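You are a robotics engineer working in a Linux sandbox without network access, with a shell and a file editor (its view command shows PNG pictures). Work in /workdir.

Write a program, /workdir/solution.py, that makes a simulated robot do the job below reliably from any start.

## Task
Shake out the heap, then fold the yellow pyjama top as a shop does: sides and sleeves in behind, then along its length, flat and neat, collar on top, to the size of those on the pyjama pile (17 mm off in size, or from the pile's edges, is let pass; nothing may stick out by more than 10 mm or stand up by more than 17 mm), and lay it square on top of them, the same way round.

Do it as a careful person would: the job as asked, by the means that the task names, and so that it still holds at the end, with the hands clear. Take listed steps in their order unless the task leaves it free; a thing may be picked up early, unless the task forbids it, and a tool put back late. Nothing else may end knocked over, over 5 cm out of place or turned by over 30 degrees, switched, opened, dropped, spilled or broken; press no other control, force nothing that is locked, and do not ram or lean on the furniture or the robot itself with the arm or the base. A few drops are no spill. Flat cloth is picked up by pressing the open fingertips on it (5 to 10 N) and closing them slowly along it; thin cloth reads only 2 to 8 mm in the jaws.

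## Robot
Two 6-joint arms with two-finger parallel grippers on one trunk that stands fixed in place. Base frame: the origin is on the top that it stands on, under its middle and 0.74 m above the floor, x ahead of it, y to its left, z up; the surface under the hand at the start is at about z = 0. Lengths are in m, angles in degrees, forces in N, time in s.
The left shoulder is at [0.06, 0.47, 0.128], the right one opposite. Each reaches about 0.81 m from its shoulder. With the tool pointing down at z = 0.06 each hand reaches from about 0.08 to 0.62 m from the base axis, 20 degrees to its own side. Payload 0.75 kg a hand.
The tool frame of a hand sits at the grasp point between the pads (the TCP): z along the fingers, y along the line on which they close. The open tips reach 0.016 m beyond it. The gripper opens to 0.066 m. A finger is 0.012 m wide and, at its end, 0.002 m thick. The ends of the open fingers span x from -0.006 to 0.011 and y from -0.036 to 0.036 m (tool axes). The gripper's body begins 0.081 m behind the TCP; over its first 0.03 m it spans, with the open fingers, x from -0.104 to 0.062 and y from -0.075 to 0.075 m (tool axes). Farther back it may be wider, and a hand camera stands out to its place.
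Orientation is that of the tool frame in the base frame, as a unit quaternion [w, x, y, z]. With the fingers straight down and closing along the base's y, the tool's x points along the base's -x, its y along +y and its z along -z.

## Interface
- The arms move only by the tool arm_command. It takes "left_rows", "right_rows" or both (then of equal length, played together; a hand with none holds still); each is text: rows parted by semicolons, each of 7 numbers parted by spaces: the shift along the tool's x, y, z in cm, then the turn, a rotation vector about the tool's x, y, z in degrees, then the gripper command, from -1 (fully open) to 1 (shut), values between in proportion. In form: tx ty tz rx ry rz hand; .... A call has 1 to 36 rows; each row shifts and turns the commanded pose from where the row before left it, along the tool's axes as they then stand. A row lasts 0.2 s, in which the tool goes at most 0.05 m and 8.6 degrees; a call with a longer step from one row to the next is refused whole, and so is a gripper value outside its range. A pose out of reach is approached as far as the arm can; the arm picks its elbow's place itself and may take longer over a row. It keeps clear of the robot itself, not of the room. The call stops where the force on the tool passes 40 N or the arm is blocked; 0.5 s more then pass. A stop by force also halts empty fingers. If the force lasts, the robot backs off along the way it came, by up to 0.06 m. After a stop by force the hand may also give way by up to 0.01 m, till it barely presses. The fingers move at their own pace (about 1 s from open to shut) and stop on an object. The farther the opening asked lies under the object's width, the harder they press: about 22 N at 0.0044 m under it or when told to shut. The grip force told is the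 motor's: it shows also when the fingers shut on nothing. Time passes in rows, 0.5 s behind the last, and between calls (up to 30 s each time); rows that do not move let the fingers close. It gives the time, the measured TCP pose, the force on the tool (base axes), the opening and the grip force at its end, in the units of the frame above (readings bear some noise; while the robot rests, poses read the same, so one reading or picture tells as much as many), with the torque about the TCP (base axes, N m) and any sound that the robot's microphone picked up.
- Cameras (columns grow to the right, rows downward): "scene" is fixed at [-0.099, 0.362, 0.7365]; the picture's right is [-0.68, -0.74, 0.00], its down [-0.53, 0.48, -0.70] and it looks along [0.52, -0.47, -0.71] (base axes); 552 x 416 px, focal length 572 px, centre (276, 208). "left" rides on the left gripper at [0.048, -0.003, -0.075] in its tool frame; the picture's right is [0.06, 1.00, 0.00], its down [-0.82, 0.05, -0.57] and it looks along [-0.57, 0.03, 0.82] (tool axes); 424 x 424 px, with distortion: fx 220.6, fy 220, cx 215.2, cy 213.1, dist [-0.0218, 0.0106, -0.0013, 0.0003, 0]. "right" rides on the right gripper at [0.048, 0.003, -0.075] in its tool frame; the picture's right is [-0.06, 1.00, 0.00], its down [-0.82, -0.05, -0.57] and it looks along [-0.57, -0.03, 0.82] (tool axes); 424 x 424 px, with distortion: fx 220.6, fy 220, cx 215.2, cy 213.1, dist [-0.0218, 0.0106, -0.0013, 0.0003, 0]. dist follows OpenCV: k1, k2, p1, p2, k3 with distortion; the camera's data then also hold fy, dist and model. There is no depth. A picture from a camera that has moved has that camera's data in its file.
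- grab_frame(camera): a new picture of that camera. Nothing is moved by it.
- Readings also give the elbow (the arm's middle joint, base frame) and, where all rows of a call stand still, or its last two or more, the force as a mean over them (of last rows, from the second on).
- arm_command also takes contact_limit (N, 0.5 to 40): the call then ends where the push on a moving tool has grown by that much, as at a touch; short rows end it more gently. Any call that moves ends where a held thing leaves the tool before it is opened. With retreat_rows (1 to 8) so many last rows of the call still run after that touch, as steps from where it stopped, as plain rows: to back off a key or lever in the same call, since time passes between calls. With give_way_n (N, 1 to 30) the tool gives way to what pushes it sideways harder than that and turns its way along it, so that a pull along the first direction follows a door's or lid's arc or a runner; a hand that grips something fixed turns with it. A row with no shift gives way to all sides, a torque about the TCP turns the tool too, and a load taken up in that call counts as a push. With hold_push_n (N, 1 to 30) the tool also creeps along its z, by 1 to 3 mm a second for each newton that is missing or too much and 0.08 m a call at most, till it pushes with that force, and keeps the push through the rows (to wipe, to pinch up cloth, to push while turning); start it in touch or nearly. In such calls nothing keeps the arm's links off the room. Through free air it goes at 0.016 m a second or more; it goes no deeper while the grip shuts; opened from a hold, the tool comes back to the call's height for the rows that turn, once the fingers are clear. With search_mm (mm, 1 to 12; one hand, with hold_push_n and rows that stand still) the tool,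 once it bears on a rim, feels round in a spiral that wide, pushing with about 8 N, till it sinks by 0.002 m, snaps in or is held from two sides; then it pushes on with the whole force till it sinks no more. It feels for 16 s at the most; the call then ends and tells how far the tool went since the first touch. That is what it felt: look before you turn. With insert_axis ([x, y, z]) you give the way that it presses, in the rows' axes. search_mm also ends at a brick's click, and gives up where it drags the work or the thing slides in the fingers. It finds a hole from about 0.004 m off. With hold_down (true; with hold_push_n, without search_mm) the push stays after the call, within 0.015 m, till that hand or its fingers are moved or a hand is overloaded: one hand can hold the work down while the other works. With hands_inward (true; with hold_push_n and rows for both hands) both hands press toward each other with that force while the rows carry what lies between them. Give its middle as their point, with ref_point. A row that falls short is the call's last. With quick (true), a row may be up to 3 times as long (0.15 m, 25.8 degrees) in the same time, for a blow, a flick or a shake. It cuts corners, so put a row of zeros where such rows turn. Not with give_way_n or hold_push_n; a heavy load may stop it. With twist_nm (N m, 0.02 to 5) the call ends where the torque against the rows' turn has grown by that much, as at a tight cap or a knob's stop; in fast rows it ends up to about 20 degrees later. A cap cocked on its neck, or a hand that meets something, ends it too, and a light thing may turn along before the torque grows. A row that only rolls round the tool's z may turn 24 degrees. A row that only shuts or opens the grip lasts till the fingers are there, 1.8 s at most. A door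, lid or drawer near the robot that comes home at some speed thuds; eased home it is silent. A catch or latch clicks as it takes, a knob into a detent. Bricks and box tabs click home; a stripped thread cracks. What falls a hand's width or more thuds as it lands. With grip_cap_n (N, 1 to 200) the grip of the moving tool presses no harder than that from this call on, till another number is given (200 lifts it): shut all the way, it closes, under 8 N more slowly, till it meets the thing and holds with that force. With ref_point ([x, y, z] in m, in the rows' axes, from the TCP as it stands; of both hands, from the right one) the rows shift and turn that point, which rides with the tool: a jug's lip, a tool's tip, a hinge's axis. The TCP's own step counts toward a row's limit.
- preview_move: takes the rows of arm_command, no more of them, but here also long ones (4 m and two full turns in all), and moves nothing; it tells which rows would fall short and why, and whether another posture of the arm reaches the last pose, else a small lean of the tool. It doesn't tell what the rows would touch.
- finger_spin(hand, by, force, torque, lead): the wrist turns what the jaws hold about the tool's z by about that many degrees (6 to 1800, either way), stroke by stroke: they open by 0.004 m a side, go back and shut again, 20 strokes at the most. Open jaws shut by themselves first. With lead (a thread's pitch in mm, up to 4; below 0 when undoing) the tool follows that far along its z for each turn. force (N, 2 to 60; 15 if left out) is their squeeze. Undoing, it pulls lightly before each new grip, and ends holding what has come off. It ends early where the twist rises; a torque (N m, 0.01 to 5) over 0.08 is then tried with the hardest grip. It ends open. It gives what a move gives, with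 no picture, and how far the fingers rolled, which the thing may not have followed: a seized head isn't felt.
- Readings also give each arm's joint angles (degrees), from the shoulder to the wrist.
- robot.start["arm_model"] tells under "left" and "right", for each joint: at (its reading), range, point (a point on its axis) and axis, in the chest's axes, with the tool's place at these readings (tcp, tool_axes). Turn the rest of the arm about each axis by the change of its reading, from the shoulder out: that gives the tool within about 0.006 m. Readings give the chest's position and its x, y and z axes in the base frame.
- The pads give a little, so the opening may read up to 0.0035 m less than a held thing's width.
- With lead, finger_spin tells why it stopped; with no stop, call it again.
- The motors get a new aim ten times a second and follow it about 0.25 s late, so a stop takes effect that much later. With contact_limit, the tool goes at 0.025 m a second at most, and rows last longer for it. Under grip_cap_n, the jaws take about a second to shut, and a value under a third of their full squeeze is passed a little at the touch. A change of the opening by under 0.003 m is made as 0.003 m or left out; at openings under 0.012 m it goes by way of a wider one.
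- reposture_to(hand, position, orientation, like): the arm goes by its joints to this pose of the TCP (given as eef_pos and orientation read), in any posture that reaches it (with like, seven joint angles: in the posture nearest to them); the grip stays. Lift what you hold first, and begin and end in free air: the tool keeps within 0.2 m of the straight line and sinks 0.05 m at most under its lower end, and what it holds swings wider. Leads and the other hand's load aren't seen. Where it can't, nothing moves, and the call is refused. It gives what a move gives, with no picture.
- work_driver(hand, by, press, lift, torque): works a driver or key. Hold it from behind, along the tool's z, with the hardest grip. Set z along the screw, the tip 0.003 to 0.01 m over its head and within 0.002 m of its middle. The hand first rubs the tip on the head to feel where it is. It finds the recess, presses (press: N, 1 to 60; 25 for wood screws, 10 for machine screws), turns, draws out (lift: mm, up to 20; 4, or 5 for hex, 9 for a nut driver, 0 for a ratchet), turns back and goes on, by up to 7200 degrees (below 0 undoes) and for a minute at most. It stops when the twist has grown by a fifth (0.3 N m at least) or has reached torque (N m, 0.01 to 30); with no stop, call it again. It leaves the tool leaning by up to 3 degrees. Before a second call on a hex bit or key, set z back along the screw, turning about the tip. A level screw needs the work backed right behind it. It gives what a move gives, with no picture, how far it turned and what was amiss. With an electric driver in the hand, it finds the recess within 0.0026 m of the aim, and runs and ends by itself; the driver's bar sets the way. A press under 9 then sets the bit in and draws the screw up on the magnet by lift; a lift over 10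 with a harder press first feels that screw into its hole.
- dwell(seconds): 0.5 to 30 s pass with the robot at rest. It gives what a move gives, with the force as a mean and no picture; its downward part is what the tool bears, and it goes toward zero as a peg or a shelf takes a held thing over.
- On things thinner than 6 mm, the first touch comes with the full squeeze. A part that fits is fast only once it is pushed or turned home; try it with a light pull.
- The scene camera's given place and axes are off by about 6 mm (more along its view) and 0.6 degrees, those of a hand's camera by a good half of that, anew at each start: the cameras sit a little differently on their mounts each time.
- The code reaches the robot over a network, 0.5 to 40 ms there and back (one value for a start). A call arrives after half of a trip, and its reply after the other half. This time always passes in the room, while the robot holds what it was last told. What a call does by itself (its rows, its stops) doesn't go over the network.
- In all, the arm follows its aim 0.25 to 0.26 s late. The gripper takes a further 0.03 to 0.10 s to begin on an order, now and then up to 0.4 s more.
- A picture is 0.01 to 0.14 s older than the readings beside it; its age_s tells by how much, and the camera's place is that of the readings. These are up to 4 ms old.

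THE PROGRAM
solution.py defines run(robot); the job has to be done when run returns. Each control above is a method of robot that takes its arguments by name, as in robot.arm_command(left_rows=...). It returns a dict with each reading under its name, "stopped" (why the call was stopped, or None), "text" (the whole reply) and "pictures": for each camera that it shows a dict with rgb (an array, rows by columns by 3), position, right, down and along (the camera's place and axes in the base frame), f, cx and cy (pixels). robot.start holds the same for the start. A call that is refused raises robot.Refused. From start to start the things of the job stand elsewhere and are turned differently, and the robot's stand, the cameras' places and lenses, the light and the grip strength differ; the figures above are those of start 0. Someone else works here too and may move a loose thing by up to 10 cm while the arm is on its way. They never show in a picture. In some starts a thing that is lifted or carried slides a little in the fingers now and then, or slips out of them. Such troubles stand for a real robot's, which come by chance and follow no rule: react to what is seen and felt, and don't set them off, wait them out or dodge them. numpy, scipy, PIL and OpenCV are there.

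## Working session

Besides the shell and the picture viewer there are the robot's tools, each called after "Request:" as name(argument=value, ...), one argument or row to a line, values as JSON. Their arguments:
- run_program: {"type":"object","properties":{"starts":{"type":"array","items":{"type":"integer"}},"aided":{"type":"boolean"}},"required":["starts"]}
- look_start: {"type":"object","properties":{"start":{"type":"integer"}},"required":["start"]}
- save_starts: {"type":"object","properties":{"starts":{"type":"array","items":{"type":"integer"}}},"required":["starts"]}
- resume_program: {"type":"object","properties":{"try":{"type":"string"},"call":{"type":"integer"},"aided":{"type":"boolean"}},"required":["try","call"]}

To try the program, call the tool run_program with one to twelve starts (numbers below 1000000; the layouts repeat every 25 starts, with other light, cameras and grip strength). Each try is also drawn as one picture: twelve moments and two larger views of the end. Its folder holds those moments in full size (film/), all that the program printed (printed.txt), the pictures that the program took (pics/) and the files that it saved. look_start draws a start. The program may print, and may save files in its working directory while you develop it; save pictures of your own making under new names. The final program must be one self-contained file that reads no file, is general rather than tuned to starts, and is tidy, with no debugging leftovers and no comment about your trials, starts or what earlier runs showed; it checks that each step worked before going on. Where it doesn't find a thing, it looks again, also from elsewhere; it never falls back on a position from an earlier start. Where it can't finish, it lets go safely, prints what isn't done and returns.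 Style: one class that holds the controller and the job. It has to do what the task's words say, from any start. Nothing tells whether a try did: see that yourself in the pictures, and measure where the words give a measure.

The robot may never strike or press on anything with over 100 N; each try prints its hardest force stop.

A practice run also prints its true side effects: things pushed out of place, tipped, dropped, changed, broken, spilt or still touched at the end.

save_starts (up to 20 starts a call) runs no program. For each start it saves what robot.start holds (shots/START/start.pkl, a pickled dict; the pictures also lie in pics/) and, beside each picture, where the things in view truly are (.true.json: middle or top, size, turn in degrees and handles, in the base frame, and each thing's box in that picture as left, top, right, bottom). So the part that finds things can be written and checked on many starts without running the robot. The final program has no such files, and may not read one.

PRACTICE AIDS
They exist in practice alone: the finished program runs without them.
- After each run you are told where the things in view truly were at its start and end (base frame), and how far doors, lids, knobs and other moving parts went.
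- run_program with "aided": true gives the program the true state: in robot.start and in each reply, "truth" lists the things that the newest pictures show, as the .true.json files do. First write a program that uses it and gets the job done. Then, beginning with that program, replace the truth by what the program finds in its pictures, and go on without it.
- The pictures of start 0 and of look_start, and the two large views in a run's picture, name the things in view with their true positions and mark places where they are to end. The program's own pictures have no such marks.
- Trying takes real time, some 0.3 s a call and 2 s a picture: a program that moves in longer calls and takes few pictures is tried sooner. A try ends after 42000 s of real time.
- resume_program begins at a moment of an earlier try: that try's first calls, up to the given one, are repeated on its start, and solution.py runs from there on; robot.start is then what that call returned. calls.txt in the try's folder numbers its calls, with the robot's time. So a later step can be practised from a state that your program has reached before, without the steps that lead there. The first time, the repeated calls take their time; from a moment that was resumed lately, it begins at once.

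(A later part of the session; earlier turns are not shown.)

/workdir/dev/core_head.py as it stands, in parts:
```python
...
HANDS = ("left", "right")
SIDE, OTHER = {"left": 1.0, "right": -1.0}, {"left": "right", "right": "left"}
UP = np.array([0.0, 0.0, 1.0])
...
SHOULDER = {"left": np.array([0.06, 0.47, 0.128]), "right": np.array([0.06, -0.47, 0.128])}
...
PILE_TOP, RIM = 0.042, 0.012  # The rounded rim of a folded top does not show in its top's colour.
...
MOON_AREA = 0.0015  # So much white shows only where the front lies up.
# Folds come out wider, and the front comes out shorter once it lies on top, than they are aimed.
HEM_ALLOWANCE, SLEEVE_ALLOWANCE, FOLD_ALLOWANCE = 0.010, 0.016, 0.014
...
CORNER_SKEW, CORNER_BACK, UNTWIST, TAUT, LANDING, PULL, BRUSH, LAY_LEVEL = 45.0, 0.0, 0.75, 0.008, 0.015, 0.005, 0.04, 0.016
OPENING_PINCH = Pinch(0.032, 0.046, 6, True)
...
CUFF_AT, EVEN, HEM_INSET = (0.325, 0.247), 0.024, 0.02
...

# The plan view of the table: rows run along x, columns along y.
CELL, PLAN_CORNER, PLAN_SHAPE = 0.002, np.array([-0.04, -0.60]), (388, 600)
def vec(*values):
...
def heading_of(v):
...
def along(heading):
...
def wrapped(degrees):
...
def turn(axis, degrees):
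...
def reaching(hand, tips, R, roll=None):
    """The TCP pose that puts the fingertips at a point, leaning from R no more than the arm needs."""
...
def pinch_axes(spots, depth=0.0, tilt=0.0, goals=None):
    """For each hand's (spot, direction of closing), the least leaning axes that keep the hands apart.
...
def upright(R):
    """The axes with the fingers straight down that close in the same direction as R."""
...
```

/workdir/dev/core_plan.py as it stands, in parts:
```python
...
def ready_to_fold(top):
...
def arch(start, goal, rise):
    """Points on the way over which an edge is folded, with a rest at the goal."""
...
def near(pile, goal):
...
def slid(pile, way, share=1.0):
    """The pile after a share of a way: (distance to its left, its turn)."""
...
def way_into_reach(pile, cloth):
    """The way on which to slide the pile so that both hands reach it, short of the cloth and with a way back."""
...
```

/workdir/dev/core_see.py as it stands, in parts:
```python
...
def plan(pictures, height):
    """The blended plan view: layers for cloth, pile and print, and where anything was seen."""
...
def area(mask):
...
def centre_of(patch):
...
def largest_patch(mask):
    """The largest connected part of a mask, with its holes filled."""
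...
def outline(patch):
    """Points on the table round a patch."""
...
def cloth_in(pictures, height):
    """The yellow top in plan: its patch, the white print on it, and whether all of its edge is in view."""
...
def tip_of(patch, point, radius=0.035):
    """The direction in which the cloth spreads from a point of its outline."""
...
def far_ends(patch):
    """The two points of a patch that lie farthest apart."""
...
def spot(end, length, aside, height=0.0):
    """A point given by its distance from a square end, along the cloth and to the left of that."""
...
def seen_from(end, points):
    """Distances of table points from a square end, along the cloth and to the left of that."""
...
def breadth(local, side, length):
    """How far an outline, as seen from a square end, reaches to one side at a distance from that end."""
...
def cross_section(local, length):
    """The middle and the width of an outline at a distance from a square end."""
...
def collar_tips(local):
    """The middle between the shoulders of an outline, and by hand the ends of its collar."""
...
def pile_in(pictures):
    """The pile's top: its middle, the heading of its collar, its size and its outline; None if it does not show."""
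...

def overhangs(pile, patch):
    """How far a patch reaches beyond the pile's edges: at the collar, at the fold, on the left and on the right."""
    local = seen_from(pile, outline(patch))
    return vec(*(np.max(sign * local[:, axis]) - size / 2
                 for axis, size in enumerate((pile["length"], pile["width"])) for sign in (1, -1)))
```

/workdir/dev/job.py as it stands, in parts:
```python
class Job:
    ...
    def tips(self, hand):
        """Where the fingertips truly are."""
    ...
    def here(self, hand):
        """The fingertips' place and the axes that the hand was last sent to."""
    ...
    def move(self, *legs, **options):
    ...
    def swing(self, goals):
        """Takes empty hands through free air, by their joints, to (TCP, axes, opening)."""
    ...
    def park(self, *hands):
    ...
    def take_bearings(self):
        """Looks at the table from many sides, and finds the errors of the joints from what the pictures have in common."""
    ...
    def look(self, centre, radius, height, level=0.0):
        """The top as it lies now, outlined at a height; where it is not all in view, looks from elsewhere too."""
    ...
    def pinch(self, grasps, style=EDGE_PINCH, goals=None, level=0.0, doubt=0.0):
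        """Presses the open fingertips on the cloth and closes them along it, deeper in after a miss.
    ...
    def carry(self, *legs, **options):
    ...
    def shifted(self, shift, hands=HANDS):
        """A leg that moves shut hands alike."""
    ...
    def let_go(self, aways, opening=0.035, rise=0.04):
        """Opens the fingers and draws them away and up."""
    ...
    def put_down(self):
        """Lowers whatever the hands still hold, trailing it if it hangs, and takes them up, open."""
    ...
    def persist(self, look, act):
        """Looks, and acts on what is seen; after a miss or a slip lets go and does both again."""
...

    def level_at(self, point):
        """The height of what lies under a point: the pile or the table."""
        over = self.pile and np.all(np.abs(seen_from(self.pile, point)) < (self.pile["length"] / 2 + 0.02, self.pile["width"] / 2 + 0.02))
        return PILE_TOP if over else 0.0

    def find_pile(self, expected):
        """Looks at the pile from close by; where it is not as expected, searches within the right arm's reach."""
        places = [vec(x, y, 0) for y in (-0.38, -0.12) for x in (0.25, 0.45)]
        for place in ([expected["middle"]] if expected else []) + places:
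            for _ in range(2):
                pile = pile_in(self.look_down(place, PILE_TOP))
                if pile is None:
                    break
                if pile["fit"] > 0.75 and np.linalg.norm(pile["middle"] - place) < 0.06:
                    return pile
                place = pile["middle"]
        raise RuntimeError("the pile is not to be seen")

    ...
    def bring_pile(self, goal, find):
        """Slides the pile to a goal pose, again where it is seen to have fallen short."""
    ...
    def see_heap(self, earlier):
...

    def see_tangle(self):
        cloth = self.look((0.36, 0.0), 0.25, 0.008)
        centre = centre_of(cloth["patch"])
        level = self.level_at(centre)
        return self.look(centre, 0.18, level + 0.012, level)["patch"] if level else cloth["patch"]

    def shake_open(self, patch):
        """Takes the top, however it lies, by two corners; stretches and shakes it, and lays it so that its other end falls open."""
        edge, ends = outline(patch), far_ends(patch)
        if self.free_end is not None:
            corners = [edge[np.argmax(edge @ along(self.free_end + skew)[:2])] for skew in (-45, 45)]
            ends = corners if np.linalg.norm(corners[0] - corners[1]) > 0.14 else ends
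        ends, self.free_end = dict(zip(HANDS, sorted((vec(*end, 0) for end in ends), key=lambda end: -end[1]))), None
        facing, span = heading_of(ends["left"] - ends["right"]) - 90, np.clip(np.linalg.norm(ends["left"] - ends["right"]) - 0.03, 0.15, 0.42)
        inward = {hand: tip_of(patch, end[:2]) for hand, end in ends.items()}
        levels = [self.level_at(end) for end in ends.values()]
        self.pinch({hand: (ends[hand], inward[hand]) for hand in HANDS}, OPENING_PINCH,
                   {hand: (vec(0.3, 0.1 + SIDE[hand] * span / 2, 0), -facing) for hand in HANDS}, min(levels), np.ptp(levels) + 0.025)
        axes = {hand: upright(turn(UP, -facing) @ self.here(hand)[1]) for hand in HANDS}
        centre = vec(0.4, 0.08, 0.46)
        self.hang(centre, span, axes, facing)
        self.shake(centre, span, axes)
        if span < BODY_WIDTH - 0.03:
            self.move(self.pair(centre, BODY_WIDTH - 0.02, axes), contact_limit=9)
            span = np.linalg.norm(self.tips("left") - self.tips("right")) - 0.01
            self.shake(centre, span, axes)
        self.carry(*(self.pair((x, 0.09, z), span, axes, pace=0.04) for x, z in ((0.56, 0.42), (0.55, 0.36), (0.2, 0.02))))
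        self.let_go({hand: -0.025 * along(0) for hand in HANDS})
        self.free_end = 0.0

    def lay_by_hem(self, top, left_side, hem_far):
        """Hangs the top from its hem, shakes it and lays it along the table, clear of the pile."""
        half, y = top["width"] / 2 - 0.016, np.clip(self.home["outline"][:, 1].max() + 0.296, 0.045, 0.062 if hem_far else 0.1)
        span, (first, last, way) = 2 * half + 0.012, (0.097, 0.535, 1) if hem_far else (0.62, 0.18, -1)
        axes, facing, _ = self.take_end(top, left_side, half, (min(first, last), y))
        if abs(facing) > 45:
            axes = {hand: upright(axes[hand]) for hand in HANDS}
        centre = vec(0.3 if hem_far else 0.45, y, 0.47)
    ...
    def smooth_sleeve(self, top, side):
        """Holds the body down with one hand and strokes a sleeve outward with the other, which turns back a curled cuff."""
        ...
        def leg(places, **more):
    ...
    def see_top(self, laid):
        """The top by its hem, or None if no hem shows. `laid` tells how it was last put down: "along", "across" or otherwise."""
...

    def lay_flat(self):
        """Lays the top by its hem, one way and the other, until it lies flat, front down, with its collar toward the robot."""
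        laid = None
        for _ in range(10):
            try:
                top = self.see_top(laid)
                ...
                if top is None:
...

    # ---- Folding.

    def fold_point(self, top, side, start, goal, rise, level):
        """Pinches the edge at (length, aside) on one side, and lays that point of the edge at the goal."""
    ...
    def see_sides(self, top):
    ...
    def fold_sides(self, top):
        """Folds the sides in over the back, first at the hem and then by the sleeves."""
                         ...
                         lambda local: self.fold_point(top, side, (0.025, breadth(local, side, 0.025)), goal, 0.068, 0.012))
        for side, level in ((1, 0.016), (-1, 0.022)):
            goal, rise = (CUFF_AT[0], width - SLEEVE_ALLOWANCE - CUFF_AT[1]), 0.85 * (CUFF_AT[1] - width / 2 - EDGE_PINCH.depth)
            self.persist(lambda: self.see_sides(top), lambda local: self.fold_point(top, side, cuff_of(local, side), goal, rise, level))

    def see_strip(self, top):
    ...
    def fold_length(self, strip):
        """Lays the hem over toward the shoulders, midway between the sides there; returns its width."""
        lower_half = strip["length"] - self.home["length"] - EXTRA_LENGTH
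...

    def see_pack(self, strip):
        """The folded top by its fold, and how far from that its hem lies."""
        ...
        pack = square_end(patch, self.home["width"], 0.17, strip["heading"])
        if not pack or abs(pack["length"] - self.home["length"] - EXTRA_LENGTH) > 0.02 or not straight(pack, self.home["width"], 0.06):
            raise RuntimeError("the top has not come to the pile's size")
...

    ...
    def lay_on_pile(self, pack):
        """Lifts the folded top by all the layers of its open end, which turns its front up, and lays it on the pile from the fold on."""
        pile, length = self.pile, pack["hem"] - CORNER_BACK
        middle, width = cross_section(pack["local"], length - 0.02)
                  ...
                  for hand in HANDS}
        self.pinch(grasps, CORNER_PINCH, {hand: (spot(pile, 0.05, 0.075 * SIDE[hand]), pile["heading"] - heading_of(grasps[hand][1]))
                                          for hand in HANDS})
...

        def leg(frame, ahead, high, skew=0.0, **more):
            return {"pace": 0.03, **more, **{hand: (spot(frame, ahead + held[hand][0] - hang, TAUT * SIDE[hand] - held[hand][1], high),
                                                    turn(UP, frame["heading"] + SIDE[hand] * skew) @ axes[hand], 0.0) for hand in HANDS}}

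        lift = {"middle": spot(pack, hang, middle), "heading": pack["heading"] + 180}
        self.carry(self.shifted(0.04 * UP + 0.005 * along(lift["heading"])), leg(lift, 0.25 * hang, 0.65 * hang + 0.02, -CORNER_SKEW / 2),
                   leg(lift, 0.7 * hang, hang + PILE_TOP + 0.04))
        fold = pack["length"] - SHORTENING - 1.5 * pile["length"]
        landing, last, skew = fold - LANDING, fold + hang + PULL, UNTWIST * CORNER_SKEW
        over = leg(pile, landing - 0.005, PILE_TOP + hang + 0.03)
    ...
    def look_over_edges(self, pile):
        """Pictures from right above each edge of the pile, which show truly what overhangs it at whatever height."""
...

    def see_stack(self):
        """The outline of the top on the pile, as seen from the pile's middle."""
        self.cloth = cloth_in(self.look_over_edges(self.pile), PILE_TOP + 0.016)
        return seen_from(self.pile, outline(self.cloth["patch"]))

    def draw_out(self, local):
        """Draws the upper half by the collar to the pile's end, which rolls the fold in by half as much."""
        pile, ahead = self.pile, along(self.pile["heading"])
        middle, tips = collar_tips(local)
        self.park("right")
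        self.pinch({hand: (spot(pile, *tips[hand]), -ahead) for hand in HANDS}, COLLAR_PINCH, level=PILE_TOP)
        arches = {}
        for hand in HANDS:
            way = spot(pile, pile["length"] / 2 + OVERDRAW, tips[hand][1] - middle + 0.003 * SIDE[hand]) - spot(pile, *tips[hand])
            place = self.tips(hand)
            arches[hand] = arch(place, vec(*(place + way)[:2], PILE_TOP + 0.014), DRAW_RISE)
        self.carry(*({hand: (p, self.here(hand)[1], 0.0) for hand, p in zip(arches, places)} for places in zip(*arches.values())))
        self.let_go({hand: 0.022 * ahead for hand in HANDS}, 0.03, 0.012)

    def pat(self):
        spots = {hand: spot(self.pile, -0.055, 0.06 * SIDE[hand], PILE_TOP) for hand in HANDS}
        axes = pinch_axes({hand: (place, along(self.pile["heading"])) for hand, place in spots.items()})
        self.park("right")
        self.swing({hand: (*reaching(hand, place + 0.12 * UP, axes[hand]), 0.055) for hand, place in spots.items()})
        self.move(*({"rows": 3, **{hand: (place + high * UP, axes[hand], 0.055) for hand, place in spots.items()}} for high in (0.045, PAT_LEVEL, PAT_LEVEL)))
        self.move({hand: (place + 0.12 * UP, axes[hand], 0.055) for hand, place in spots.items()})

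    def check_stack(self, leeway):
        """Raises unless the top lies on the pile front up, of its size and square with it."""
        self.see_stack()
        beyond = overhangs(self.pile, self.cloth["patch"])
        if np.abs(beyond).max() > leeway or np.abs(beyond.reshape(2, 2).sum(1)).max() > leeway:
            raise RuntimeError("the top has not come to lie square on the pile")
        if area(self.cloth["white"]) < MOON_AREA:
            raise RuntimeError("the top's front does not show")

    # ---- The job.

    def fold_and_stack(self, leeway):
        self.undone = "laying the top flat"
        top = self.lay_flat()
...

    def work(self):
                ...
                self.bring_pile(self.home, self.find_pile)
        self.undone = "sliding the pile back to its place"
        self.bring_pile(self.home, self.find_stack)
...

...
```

```bash
cd /workdir/dev; for f in job core_head core_see core_plan; do cp $f.py old/${f}_c8.py; done
python3 - <<'E'
import re
def sub(path, a, b, n=1):
    s=open(path).read(); assert s.count(a)>=1, a; open(path,'w').write(s.replace(a,b,n))
def between(path, a, b, new):
    s=open(path).read(); i=s.index(a); j=s.index(b,i); open(path,'w').write(s[:i]+new+s[j:])

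between('core_head.py', '# Folds come out wider', '# The plan view', '''CUFF_REACH, CUFF_LENGTH, HEM_INSET = 0.247, 0.317, 0.02
# Folds come out wider than they are aimed, and the front shorter once it lies on top of the other layers.
HEM_ALLOWANCE, SLEEVE_ALLOWANCES, FOLD_ALLOWANCE = 0.012, (0.016, 0.022), 0.014
EXTRA_LENGTH, SHORTENING = 0.018, 0.025

# Ways to pinch: how far within the edge the inner fingertip presses, the opening, the tilt,
# and whether the outer finger sweeps the cloth to the inner one.
Pinch = collections.namedtuple("Pinch", "depth opening tilt sweep")
CUFF_PINCH, EDGE_PINCH, CORNER_PINCH = Pinch(0.019, 0.038, 0, False), Pinch(0.026, 0.04, 4, True), Pinch(0.04, 0.064, 22, True)
LOOSE_PINCH, TOP_LAYER_PINCH = Pinch(0.032, 0.046, 6, True), Pinch(0.05, 0.04, 0, True)
UNTWIST, TAUT, LANDING, BRUSH, LAY_LEVEL = 0.75, 0.008, 0.008, 0.04, 0.016
ATTEMPTS, LEEWAY, EVEN = 5, 0.015, 0.04
DRAW_RISE, PATS = 0.02, (-0.06, 0.015)

''')

between('core_see.py', 'def overhangs', '\n\n\n' if False else 'def overhangs', '')
s=open('core_see.py').read(); i=s.index('def overhangs')
open('core_see.py','w').write(s[:i]+'''def overhangs(pile, local):
    """How far an outline, as seen from the pile, reaches beyond its edges: [[collar, fold], [left, right]]."""
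    return np.stack([local.max(0), -local.min(0)], 1) - vec(pile["length"], pile["width"])[:, None] / 2


def fault_of(pile, local):
    """What is amiss with the outline of the top on the pile, if anything."""
    beyond = overhangs(pile, local)
    if np.abs(beyond.sum(1)).max() > LEEWAY:
        return "the top has not come to the pile's size"
    if np.abs(beyond).max() > LEEWAY:
        return "the top has not come to lie square on the pile"
    edges = [[breadth(local[:, ::-1], -1, aside) - pile["length"] / 2 for aside in np.linspace(-0.07, 0.07, 15)]]
    edges += [[breadth(local, side, length) - pile["width"] / 2 for length in np.linspace(-0.09, 0.06, 15)] for side in (1, -1)]
    if np.min(edges) < -2 * LEEWAY or np.max(np.max(edges, 1) - np.median(edges, 1)) > 0.011:
        return "an edge of the top is not straight"
    return None


''')

J='job.py'
sub(J,'''        self.pinch({hand: (ends[hand], inward[hand]) for hand in HANDS}, OPENING_PINCH,''','''        self.pinch({hand: (ends[hand], inward[hand]) for hand in HANDS}, LOOSE_PINCH,''')
between(J,'    def see_tangle','        axes = {hand: upright(turn(UP, -facing)','''    def see_tangle(self):
        cloth = self.look((0.36, 0.0), 0.25, 0.008)
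        centre = centre_of(cloth["patch"])
        level = self.level_at(centre)
        return self.look(centre, 0.18, level + 0.012, level)["patch"] if level else cloth["patch"]

    def fetch(self, patch):
        """Takes the top, wherever it lies, by one end with one hand, shakes it and trails it over the open table."""
        edge = outline(patch)
        self.free_end = 90.0 if self.free_end is None else self.free_end + 25.0
        end = vec(*edge[np.argmax(edge @ along(self.free_end)[:2])], 0)
        inward, hand = tip_of(patch, end[:2], 0.06), "left" if np.linalg.norm(end - SHOULDER["left"]) < 0.74 else "right"
        lowest, highest = (self.level_at(end + 0.03 * inward, margin) for margin in (-0.01, 0.04))
        self.free_end += 75.0
        self.park(*HANDS)
        self.pinch({hand: (end, inward)}, TOP_LAYER_PINCH, level=lowest, doubt=highest - lowest + 0.02)
        self.free_end, (place, R), top = None, self.here(hand), vec(0.44, 0.12 + 0.1 * SIDE[hand], 0.48)
        self.carry(self.shifted(0.06 * UP, [hand]), {hand: ((place + top) / 2 + 0.08 * UP, R, 0.0)}, {hand: (top, R, 0.0)})
        self.carry(*({"pace": 0.15, hand: (top + ahead * along(0), R, 0.0)} for ahead in (0.06, -0.06, 0.06, -0.06, 0.0)), quick=True)
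        self.carry(*({"pace": 0.04, hand: (p, R, 0.0)} for p in (top + (0.1, 0, -0.08), vec(0.2, 0.12, 0.02))))
        self.let_go({hand: -0.025 * along(0)})

    def shake_open(self, patch):
        """Takes the top, however it lies, by two corners; stretches and shakes it, and lays it so that its other end falls open."""
        edge, ends = outline(patch), far_ends(patch)
        if any(self.level_at(point, 0.03) for point in edge[::10]):
            raise RuntimeError("the top lies against the pile")
        if self.free_end is not None:
            corners = [edge[np.argmax(edge @ along(self.free_end + skew)[:2])] for skew in (-45, 45)]
            ends = corners if np.linalg.norm(corners[0] - corners[1]) > 0.14 else ends
        ends = min((dict(zip(HANDS, (vec(*end, 0) for end in order))) for order in itertools.permutations(ends)),
                   key=lambda ends: max(np.linalg.norm(ends[hand] - SHOULDER[hand]) for hand in HANDS))
        facing, span = heading_of(ends["left"] - ends["right"]) - 90, np.clip(np.linalg.norm(ends["left"] - ends["right"]) - 0.03, 0.15, 0.42)
        facing, self.free_end = wrapped(facing), None
        self.pinch({hand: (end, tip_of(patch, end[:2])) for hand, end in ends.items()}, LOOSE_PINCH,
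                   {hand: (vec(0.3, 0.1 + SIDE[hand] * span / 2, 0), -facing) for hand in HANDS}, doubt=0.02)
''')
between(J,'    def level_at','    def find_pile','''    def level_at(self, point, margin=0.02):
        """The height of what lies under a point or within a margin of it: the pile or the table."""
        over = self.pile and np.all(np.abs(seen_from(self.pile, point)) < vec(self.pile["length"], self.pile["width"]) / 2 + margin)
        return PILE_TOP if over else 0.0

''')
between(J,'    def lay_flat','    # ---- Folding.','''    def lay_anew(self, top, laid, misses):
        """Takes the top up and lays it down in the most telling way that the hands can set about; returns how it was laid."""
        patch = self.cloth["patch"]
        ways = [(None, self.shake_open, patch), (None, self.fetch, patch)]
        if top:
            left_side = 1 if laid == "across" or top["face_up"] else -1
            facing = abs(wrapped(top["heading"] + 90 - 90 * left_side))
            ways[:0] = ([("along", self.lay_by_hem, top, left_side, abs(top["heading"]) < 135)] * (facing < 115)
                        + [("across", self.lay_across, top, -left_side)] * (facing > 65))
        for way in ways[min(max(0, misses - 1), len(ways) - 1):]:
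            try:
                way[1](*way[2:])
                return way[0]
            except RuntimeError:
                if self.cloth is None or way is ways[-1]:
                    raise

    def lay_flat(self):
        """Lays the top by its hem, one way and the other, until it lies flat, front down, with its collar toward the robot."""
        laid, misses = None, 0
        for _ in range(14):
            try:
                top = self.see_top(laid)
                if top and laid == "along" and top["curled"]:
                    for side in top["curled"]:
                        self.smooth_sleeve(top, side)
                    top = self.see_top(laid)
                if top and laid == "along" and ready_to_fold(top):
                    return top
                laid, misses = self.lay_anew(top, laid, misses), 0
            except RuntimeError as trouble:
                print(f"While {self.undone}, {trouble}.")
                laid, misses = None, misses + 1
                self.put_down()
        raise RuntimeError("the top does not come to lie flat")

''')
between(J,'        for side, level in ((1, 0.016)','            self.persist(lambda: self.see_sides(top), lambda local: self.fold_point(top, side, cuff_of','''        for side, level, allowance in zip((1, -1), (0.016, 0.022), SLEEVE_ALLOWANCES):
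            goal, rise = (CUFF_LENGTH, width - allowance - CUFF_REACH), 0.85 * (CUFF_REACH - width / 2 - EDGE_PINCH.depth)
''')
sub(J,'midway between the sides there; returns its width."""','midway between the sides there."""')
sub(J,'abs(pack["length"] - self.home["length"] - EXTRA_LENGTH) > 0.02','abs(pack["length"] - self.home["length"] - EXTRA_LENGTH + 0.008) > 0.02')
between(J,'        pile, length = self.pile, pack["hem"]','        self.pinch(grasps, CORNER_PINCH','''        pile, length = self.pile, pack["hem"] - 0.028
        middle, width = cross_section(pack["local"], length + 0.01)
        inner = min(pack["hem_width"], width - 0.012) / 2 - 0.024
        skew = np.clip(math.degrees(math.asin(min(1.0, (width / 2 + 0.007 - inner) / 0.059))), 38, 54)
        inward = {hand: along(pack["heading"] + 180 - SIDE[hand] * skew) for hand in HANDS}
        grasps = {hand: (spot(pack, length, middle - SIDE[hand] * inner) - CORNER_PINCH.depth * inward[hand], inward[hand]) for hand in HANDS}
''')
sub(J,'def leg(frame, ahead, high, skew=0.0, **more):','def leg(frame, ahead, high, twist=0.0, **more):')
sub(J,'turn(UP, frame["heading"] + SIDE[hand] * skew) @ axes[hand]','turn(UP, frame["heading"] + SIDE[hand] * twist) @ axes[hand]')
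sub(J,'-CORNER_SKEW / 2','-skew / 2')
sub(J,'fold - LANDING, fold + hang + PULL, UNTWIST * CORNER_SKEW','fold - LANDING, fold + hang, UNTWIST * skew')
between(J,'    def see_stack','    # ---- The job.','''    def see_stack(self):
        """The outline of the top on the pile, as seen from the pile's middle; notes where the pile shows that it has shifted."""
        pictures = self.look_over_edges(self.pile)
        bare = largest_patch(plan(pictures, PILE_TOP - 0.002)[0][..., 1] > 0.5)
        if bare.any():
            shift = np.maximum(0.0, overhangs(self.pile, seen_from(self.pile, outline(bare))) - 0.003) @ (1, -1)
            self.pile = dict(self.pile, middle=spot(self.pile, *shift))
        self.cloth = cloth_in(pictures, PILE_TOP + 0.016)
        if area(self.cloth["white"]) < MOON_AREA:
            raise RuntimeError("the top's front does not show")
        return seen_from(self.pile, outline(self.cloth["patch"]))

    def draw_out(self, local):
        """Draws the upper half by the shoulders toward the pile's end, which rolls the fold in by less, until both ends lie alike."""
        pile, ahead = self.pile, along(self.pile["heading"])
        (middle, tips), (collar, fold) = collar_tips(local), overhangs(pile, local)[0]
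        way = spot(pile, (fold - collar) / 1.6, -middle) - pile["middle"]
        if np.linalg.norm(way) < 0.007:
            return
        if not TOP_LAYER_PINCH.sweep:
            way -= TOP_LAYER_PINCH.opening / 2 * ahead
        self.park("right")
        self.pinch({hand: (spot(pile, *tips[hand]), -ahead) for hand in HANDS}, TOP_LAYER_PINCH, level=PILE_TOP + 0.006)
        arches = {hand: arch(self.tips(hand), vec(*(self.tips(hand) + way)[:2], PILE_TOP + 0.016), DRAW_RISE) for hand in HANDS}
        self.carry(*({hand: (p, self.here(hand)[1], 0.0) for hand, p in zip(arches, places)} for places in zip(*arches.values())))
        self.let_go({hand: 0.022 * ahead for hand in HANDS}, 0.03, 0.012)

    def pat(self):
        """Pats the top flat with the open fingertips."""
        self.park("right")
        for length in PATS:
            spots = {hand: spot(self.pile, length, 0.058 * SIDE[hand], PILE_TOP) for hand in HANDS}
            axes = pinch_axes({hand: (place, along(self.pile["heading"])) for hand, place in spots.items()})
            self.swing({hand: (*reaching(hand, place + 0.1 * UP, axes[hand]), 0.055) for hand, place in spots.items()})
            self.move(*({"rows": 3, **{hand: (place + high * UP, axes[hand], 0.055) for hand, place in spots.items()}}
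                        for high in (0.045, 0.013, 0.013, 0.1)))

    def true_up(self):
        """Draws and pats the top on the pile until it lies square with it and is of its size."""
        for _ in range(3):
            self.persist(self.see_stack, self.draw_out)
            self.pat()
            fault = fault_of(self.pile, self.see_stack())
            if not fault:
                return
        raise RuntimeError(fault)

''')
between(J,'    def fold_and_stack','        self.undone = "sliding the pile back','''    def fold_and_stack(self):
        self.undone = "laying the top flat"
        top = self.lay_flat()
        self.undone = "folding the top"
        self.fold_sides(top)
        strip = self.persist(lambda: self.see_strip(top), self.fold_length)
        pack = self.see_pack(strip)
        self.undone = "laying the top on the pile"
        expected, self.pile = self.pile, self.find_pile(self.pile)
        if not near(self.pile, expected):
            self.home = self.pile
        self.bring_pile(slid(self.pile, way_into_reach(self.pile, pack["outline"][::5])), self.find_pile)
        self.persist(lambda: self.see_pack(strip), self.lay_on_pile)
        self.true_up()

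    def work(self):
        pictures = self.take_bearings()
        self.home = self.pile = self.find_pile(pile_in(pictures))
        self.persist(lambda: self.see_heap(pictures), self.spread_heap)
        for attempt in range(ATTEMPTS):
            try:
                self.fold_and_stack()
                break
            except RuntimeError as trouble:
                if attempt == ATTEMPTS - 1:
                    raise
                print(f"While {self.undone}, {trouble}: shaking it out anew.")
                self.put_down()
                self.persist(self.see_tangle, self.fetch)
                self.pile = self.find_pile(self.pile)
                self.bring_pile(self.home, self.find_pile)
''')
E
grep -n "overhangs\|check_stack" *.py | grep -v "^old\|core_see\|^job.py" | cut -c1-120
```

```text
devrun.py:21:        for name in ("square_end", "bared", "overhangs", "straight", "way_into_reach"):
fake2.py:85:    after('check_stack', check)
pf.py:21:        o=overhangs(pile,cloth['patch'])
pf.py:23:        print(s,f[-12:-9],'max',mm(o),'size',mm(o.reshape(2,2).sum(1)),'|',' | '.join(k+' '+mm([min(p),np.media
```

```bash
cd /workdir/dev; ls; wc -l core_head.py core_cam.py core_see.py core_plan.py job.py devrun.py fake2.py; cat mk fk; cat core_head.py
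```

```text
ba.py
ba2.py
ba3.py
core_arm.py
core_arm_v3.py
core_cam.py
core_head.py
core_plan.py
core_see.py
devrun.py
dr.py
e1.py
e2.py
e3.py
e4.py
e5.py
fake.py
fake2.py
fk
gv.py
hm.py
job.py
job_cloth.py
job_cloth_v5.py
job_pile.py
lays.py
lib0.py
mk
mv.py
old
pf.py
ph.py
piles.json
pk.py
pn
push.py
pv.py
queue.json
rw.py
sf.py
st.py
sv.py
tail.py
tl.py
tri.py
v0.py
v1.py
v2.py
v3.py
v4.py
v5.py
v6.py
v7.py
v8.py
v9.py
vw.py
x1.py
x2.py
x3.py
xp.py
xp2.py
  276 core_head.py
   90 core_cam.py
  244 core_see.py
  104 core_plan.py
  726 job.py
  102 devrun.py
   90 fake2.py
 1632 total
#!/bin/bash
cd /workdir/dev; cat core_head.py core_cam.py core_see.py core_plan.py job.py "$@" > ../solution.py
#!/bin/bash
cd /workdir; python3 dev/fake2.py 0 1 2 3 4 5 6 7 8 9 10 11 12 > /tmp/a.txt 2>&1 & python3 dev/fake2.py 13 14 15 16 17 18 19 20 21 22 23 24 > /tmp/b.txt 2>&1; wait
cat /tmp/a.txt /tmp/b.txt | cut -c1-130 | uniq -w 25 | grep -v "pretend\|^done\| real \|slipped or caught\.$" | paste -sd' ' | sed 's/releases [0-9]*/\n/g' | grep -n -v "^ *sim time [0-9]* $"
"""Shakes out a crumpled pyjama top, folds it as a shop does and lays it on the pile."""
import collections
import contextlib
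import itertools
import math

import cv2
import numpy as np
from scipy.ndimage import map_coordinates
from scipy.optimize import least_squares
from scipy.spatial.transform import Rotation

cv2.setNumThreads(1)

HANDS = ("left", "right")
SIDE, OTHER = {"left": 1.0, "right": -1.0}, {"left": "right", "right": "left"}
UP = np.array([0.0, 0.0, 1.0])

# The arms: link lengths, the kink of the upper arm, joint ranges.
SHOULDER = {"left": np.array([0.06, 0.47, 0.128]), "right": np.array([0.06, -0.47, 0.128])}
UPPER_ARM, FOREARM, WRIST, KINK = 0.3059, 0.30, 0.20, 11.31
JOINT_LOW = np.array([-175.0, -104.0, 2.0, -175.0, 8.0, -175.0])
JOINT_HIGH = np.array([175.0, 70.0, 178.0, 175.0, 126.0, 175.0])
JOINT_SIGN = {"left": np.array([-1, 1, 1, -1, 1, -1]), "right": np.ones(6)}
TIP, FULL_OPENING, PRESS, MOST_ROLL = 0.016, 0.066, 7.0, 164.0
# Boxes (x, y and z ranges in tool axes) that enclose fingers, rail, camera mount and wrist.
GRIPPER = np.array([[(-0.012, 0.012), (-0.04, 0.04), (-0.08, 0.0)],
                    [(-0.035, 0.062), (-0.075, 0.075), (-0.112, -0.078)],
                    [(-0.125, 0.03), (-0.035, 0.035), (-0.17, -0.08)],
                    [(-0.04, 0.04), (-0.04, 0.04), (-0.24, -0.11)]])
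GRIPPER_POINTS = np.vstack([np.stack(np.meshgrid(*(np.linspace(*r, n) for r, n in zip(box, (4, 4, 3)))), -1).reshape(-1, 3)
                            for box in GRIPPER])

CAMERA_AT, CAMERA_AXES = np.array([0.048, 0.0, -0.075]), np.array([(0, -0.82, -0.57), (1, 0, 0), (0, -0.57, 0.82)])

# The workplace: walls ahead and on the left, the camera mast at the origin.
WALL_X, WALL_Y, ELBOW_LIMIT, MAST_RADIUS, FOOT_RADIUS = 0.735, 0.60, 0.515, 0.06, 0.115
PILE_TOP, RIM = 0.042, 0.012  # The rounded rim of a folded top does not show in its top's colour.

# The top, laid flat: the width of its body, its least length, and the least reach of an uncurled sleeve from its middle.
BODY_WIDTH, FLAT_LENGTH, SLEEVE_REACH = 0.325, 0.42, 0.224
MOON_AREA = 0.0015  # So much white shows only where the front lies up.
CUFF_REACH, CUFF_LENGTH, HEM_INSET = 0.247, 0.317, 0.02
# Folds come out wider than they are aimed, and the front shorter once it lies on top of the other layers.
HEM_ALLOWANCE, SLEEVE_ALLOWANCES, FOLD_ALLOWANCE = 0.012, (0.016, 0.022), 0.014
EXTRA_LENGTH, SHORTENING = 0.018, 0.025

# Ways to pinch: how far within the edge the inner fingertip presses, the opening, the tilt,
# and whether the outer finger sweeps the cloth to the inner one.
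Pinch = collections.namedtuple("Pinch", "depth opening tilt sweep")
CUFF_PINCH, EDGE_PINCH, CORNER_PINCH = Pinch(0.019, 0.038, 0, False), Pinch(0.026, 0.04, 4, True), Pinch(0.04, 0.064, 22, True)
LOOSE_PINCH, TOP_LAYER_PINCH = Pinch(0.032, 0.046, 6, True), Pinch(0.05, 0.04, 0, True)
UNTWIST, TAUT, LANDING, BRUSH, LAY_LEVEL = 0.75, 0.008, 0.008, 0.04, 0.016
ATTEMPTS, LEEWAY, EVEN = 5, 0.015, 0.04
DRAW_RISE, PATS = 0.02, (-0.06, 0.015)

# The plan view of the table: rows run along x, columns along y.
CELL, PLAN_CORNER, PLAN_SHAPE = 0.002, np.array([-0.04, -0.60]), (388, 600)


def vec(*values):
    return np.array(values, float)


def unit(v):
    return np.asarray(v, float) / (np.linalg.norm(v) + 1e-12)


def heading_of(v):
    return math.degrees(math.atan2(v[1], v[0]))


def along(heading):
    return vec(math.cos(math.radians(heading)), math.sin(math.radians(heading)), 0.0)


def wrapped(degrees):
    return (degrees + 180.0) % 360.0 - 180.0


def turn(axis, degrees):
    return cv2.Rodrigues(unit(axis) * math.radians(degrees))[0]


def rotvec(R):
    return Rotation.from_matrix(R).as_rotvec()


def tool_axes(yaw, lean=0.0, toward=None):
    """Fingers down, closing across `yaw`, then leant so that they point toward a heading."""
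    down = turn(UP, yaw) @ np.diag([-1.0, 1.0, -1.0])
    return turn(along((yaw if toward is None else toward) - 90.0), lean) @ down


def outward(hand, p):
    """Heading from the hand's shoulder to a point."""
    return heading_of(np.asarray(p)[:2] - SHOULDER[hand][:2])


def forward_kinematics(hand, q):
    """TCP, tool axes, and a point and the direction of every joint's axis."""
    ahead, across = along(q[0]), along(q[0] + 90.0)
    upper, fore = math.radians(q[1] + KINK), math.radians(q[1] + q[2])
    elbow = SHOULDER[hand] + UPPER_ARM * (math.sin(upper) * ahead + math.cos(upper) * UP)
    forearm = math.sin(fore) * ahead + math.cos(fore) * UP
    wrist = elbow + FOREARM * forearm
    rolled = tool_axes(q[0], 180.0 - q[1] - q[2]) @ turn(UP, q[3])
    R = rolled @ turn((0, 1, 0), q[4]) @ turn(UP, q[5])
    points = np.array([SHOULDER[hand], SHOULDER[hand], elbow, wrist, wrist, wrist])
    return wrist + WRIST * R[:, 2], R, points, np.array([UP, across, across, forearm, rolled[:, 1], R[:, 2]])


def inverse_kinematics(hand, p, R):
    """Joint angles for a pose; where the arm is too short, those of the stretched arm."""
    w = p - WRIST * R[:, 2] - SHOULDER[hand]
    d = np.clip(np.linalg.norm(w), 0.05, UPPER_ARM + FOREARM - 1e-6)
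    upper = math.degrees(math.atan2(math.hypot(w[0], w[1]), w[2])
                         - math.acos((UPPER_ARM ** 2 + d * d - FOREARM ** 2) / (2 * UPPER_ARM * d)))
    bend = 180.0 - math.degrees(math.acos((UPPER_ARM ** 2 + FOREARM ** 2 - d * d) / (2 * UPPER_ARM * FOREARM)))
    M = tool_axes(heading_of(w), 180.0 - upper - bend).T @ R
    wrist = np.degrees([math.atan2(M[1, 2], M[0, 2]), math.acos(np.clip(M[2, 2], -1, 1)), math.atan2(M[2, 1], -M[2, 0])])
    return vec(heading_of(w), upper - KINK, bend + KINK, *wrist)


def elbow_y(hand, q):
    return SHOULDER[hand][1] + UPPER_ARM * math.sin(math.radians(q[1] + KINK)) * math.sin(math.radians(q[0]))


def off_the_wall(hand, q):
    """Joint angles with the upper arm brought forward until the elbow clears the wall."""
    while elbow_y(hand, q) > ELBOW_LIMIT and q[1] < -KINK:
        q = q + (0, 1, -1, 0, 0, 0)
    return q


def feasible(hand, p, R, margin=1.0):
    """Whether the arm reaches the pose with room at its joints, clear of walls, mast and table."""
    q = inverse_kinematics(hand, p, R)
    if q[2] < KINK + 12 + 8 * margin or abs(q[3]) > 120:
        return False
    if np.any(q < JOINT_LOW + 4 + 3 * margin) or np.any(q > JOINT_HIGH - 4 - 3 * margin):
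        return False
    if elbow_y(hand, q) > ELBOW_LIMIT - 0.008 * margin:
        return False
    body = GRIPPER_POINTS @ R.T + p
    low = body[body[:, 2] < 0.16]
    return (body[:, 0].max() < WALL_X - 0.015 and body[:, 1].max() < WALL_Y - 0.02 and body[48:, 2].min() > 0.012
            and np.all(np.hypot(low[:, 0], low[:, 1]) > np.interp(low[:, 2], (0.03, 0.085, 0.1), (MAST_RADIUS, 0.048, 0.025)))
            and np.all(np.linalg.norm(low[:, :2] - SHOULDER[hand][:2], axis=1) > FOOT_RADIUS))


def leant_into_reach(hand, p, R, margin=1.0, roll=None):
    """The orientation nearest to R, leaning along the arm, in which the hand reaches p; the wrist goes on from `roll`."""
    axis = along(outward(hand, p) - 90.0)
    for lean in sorted(range(-60, 101, 2), key=abs):
        leant = turn(axis, lean) @ R
        wanted = inverse_kinematics(hand, p, leant)[5]
        wanted = wanted if roll is None else roll + wrapped(wanted - roll)
        leant = leant @ turn(UP, np.clip(wanted, -MOST_ROLL, MOST_ROLL) - wanted)
        if feasible(hand, p, leant, margin):
            return leant
    raise RuntimeError(f"the {hand} hand cannot reach {np.round(p, 2)}")


def clearance(pose_a, pose_b):
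    """Distance between two grippers."""
    nearest = np.inf
    for (p, R), (q, S) in ((pose_a, pose_b), (pose_b, pose_a)):
        local = ((GRIPPER_POINTS @ R.T + p - q) @ S)[:, None]
        outside = np.maximum(0.0, np.maximum(GRIPPER[:, :, 0] - local, local - GRIPPER[:, :, 1]))
        nearest = min(nearest, np.linalg.norm(outside, axis=2).min())
    return nearest


def between(pose_a, pose_b, share):
    return (pose_a[0] + share * (pose_b[0] - pose_a[0]),
            pose_a[1] @ cv2.Rodrigues(share * rotvec(pose_a[1].T @ pose_b[1]))[0])


def rows_between(pose_a, pose_b, pace, degrees):
    return max(1, math.ceil(np.linalg.norm(pose_b[0] - pose_a[0]) / pace),
               math.ceil(np.degrees(np.linalg.norm(rotvec(pose_a[1].T @ pose_b[1]))) / degrees))


def reaching(hand, tips, R, roll=None):
    """The TCP pose that puts the fingertips at a point, leaning from R no more than the arm needs."""
    for _ in range(2):
        R = leant_into_reach(hand, tips - TIP * R[:, 2], R, roll=roll)
    return tips - TIP * R[:, 2], R


def pinch_axes(spots, depth=0.0, tilt=0.0, goals=None):
    """For each hand's (spot, direction of closing), the least leaning axes that keep the hands apart.

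    The hands can go on by `depth` that way, and tilt so that the rear fingertip is the lower.
    With goals, (place, turn about the vertical), the wrists keep room to get there.
    """
    choices = []
    for hand, (place, closing) in spots.items():
        options = []
        for quarter, skew, lean in itertools.product((-90, 90), (0, -10, 10, -20, 20, -35, 35), range(-50, 51, 5)):
            heading = heading_of(closing) + skew
            R = turn(along(heading - 90), tilt) @ tool_axes(heading + quarter, lean)
            p = place - TIP * R[:, 2]
            if all(feasible(hand, p + shift, R) for shift in (0.0, depth * along(heading), 0.05 * UP)):
                roll, crowded = inverse_kinematics(hand, p, R)[5], False
                if goals:
                    (goal, twist), other = goals[hand], goals[OTHER[hand]][0]
                    roll = max(abs(roll), abs(roll - twist + outward(hand, goal) - outward(hand, p)))
                    crowded = np.linalg.norm(other - goal) < 0.2 and along(heading + quarter + twist) @ (other - goal) > 0
                options.append((abs(lean) + 1.3 * abs(skew) + 0.2 * abs(roll) + 2 * max(0, abs(roll) - 155) + 60 * crowded, p, R))
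        choices.append(options)
    for choice in sorted(itertools.product(*choices), key=lambda choice: sum(option[0] for option in choice))[:4000]:
        if len(choice) == 1 or clearance(choice[0][1:], choice[1][1:]) > 0.03:
            return {hand: option[2] for hand, option in zip(spots, choice)}
    raise RuntimeError("the cloth lies where the hands cannot pinch it")


def upright(R):
    """The axes with the fingers straight down that close in the same direction as R."""
    return tool_axes(heading_of(R[:, 1]) - 90.0)


def turn_to(direction, heading):
    """The least turn about the vertical that lays a direction along a heading, either way round."""
    return turn(UP, wrapped(2 * (heading - heading_of(direction))) / 2)


def looking_at(hand, p, target, tilt=6.0, roll=0.0):
    """Tool axes that point the fingers from p at a target, rolled about them and tilted back."""
    z = unit(target - p)
    x = -along(outward(hand, p))
    x = unit(x - z * (x @ z))
    return np.stack([x, np.cross(z, x), z], 1) @ turn(UP, roll) @ turn((0, 1, 0), tilt)


def view_pose(hand, p, target):
    """A pose at or near p from which the hand's camera has a target in its free view."""
    for _ in range(60):
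        R = looking_at(hand, p, target)
        if feasible(hand, p, R):
            return p, R
        p = p + 0.01 * unit(vec(0.16, 0.34 * SIDE[hand], 0.3) - p)
    raise RuntimeError(f"the {hand} hand cannot look at {np.round(target, 2)}")


def overhead_pose(hand, eye, points):
    """A pose with the hand's camera at the eye, or as near as the arm reaches, and most of the points clear of the fingers."""
    for _ in range(30):
        options, heading = [], outward(hand, eye)
        for roll, lean in itertools.product(range(-150, 151, 30), range(-20, 41, 10)):
            R = tool_axes(heading + roll, lean, heading)
            right, down, ahead = ((points - eye) @ R @ CAMERA_AXES).T
            free = (np.maximum(abs(right), abs(down)) < 0.88 * ahead) & ((down < -0.34 * ahead) | (abs(right) < 0.18 * ahead))
            if feasible(hand, eye - R @ CAMERA_AT, R):
                options.append((0.001 * abs(roll) - free.mean(), eye - R @ CAMERA_AT, R))
        if options:
            return min(options, key=lambda option: option[0])[1:]
        eye = eye + 0.01 * unit(vec(0.3, 0.3 * SIDE[hand], 0.22) - eye)
    raise RuntimeError(f"the {hand} hand cannot look down from {np.round(eye, 2)}")


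def bearing_views(hand, skip, count=13):
    """Poses that look at the table from places, tilts and rolls which differ widely."""
    poses = []
    for k in itertools.count(500 * skip):
        ahead, aside, high, tilt, roll = (0.5 + k * np.sqrt([2, 3, 5, 7, 11])) % 1
        target = vec(0.3, 0.04, 0.03) if hand == "left" or len(poses) % 2 else vec(0.38, -0.3, 0.0)
        p = vec(0.18 + 0.36 * ahead, SIDE[hand] * (0.42 * aside - 0.05), 0.2 + 0.22 * high)
        R = looking_at(hand, p, target, 25 * tilt - 3, 160 * roll - 80)
        if R[2, 2] < -0.6 and feasible(hand, p, R, 2):
            poses.append((roll, (p, R)))
        if len(poses) == count:
            return [pose for _, pose in sorted(poses, key=lambda item: item[0])]
```

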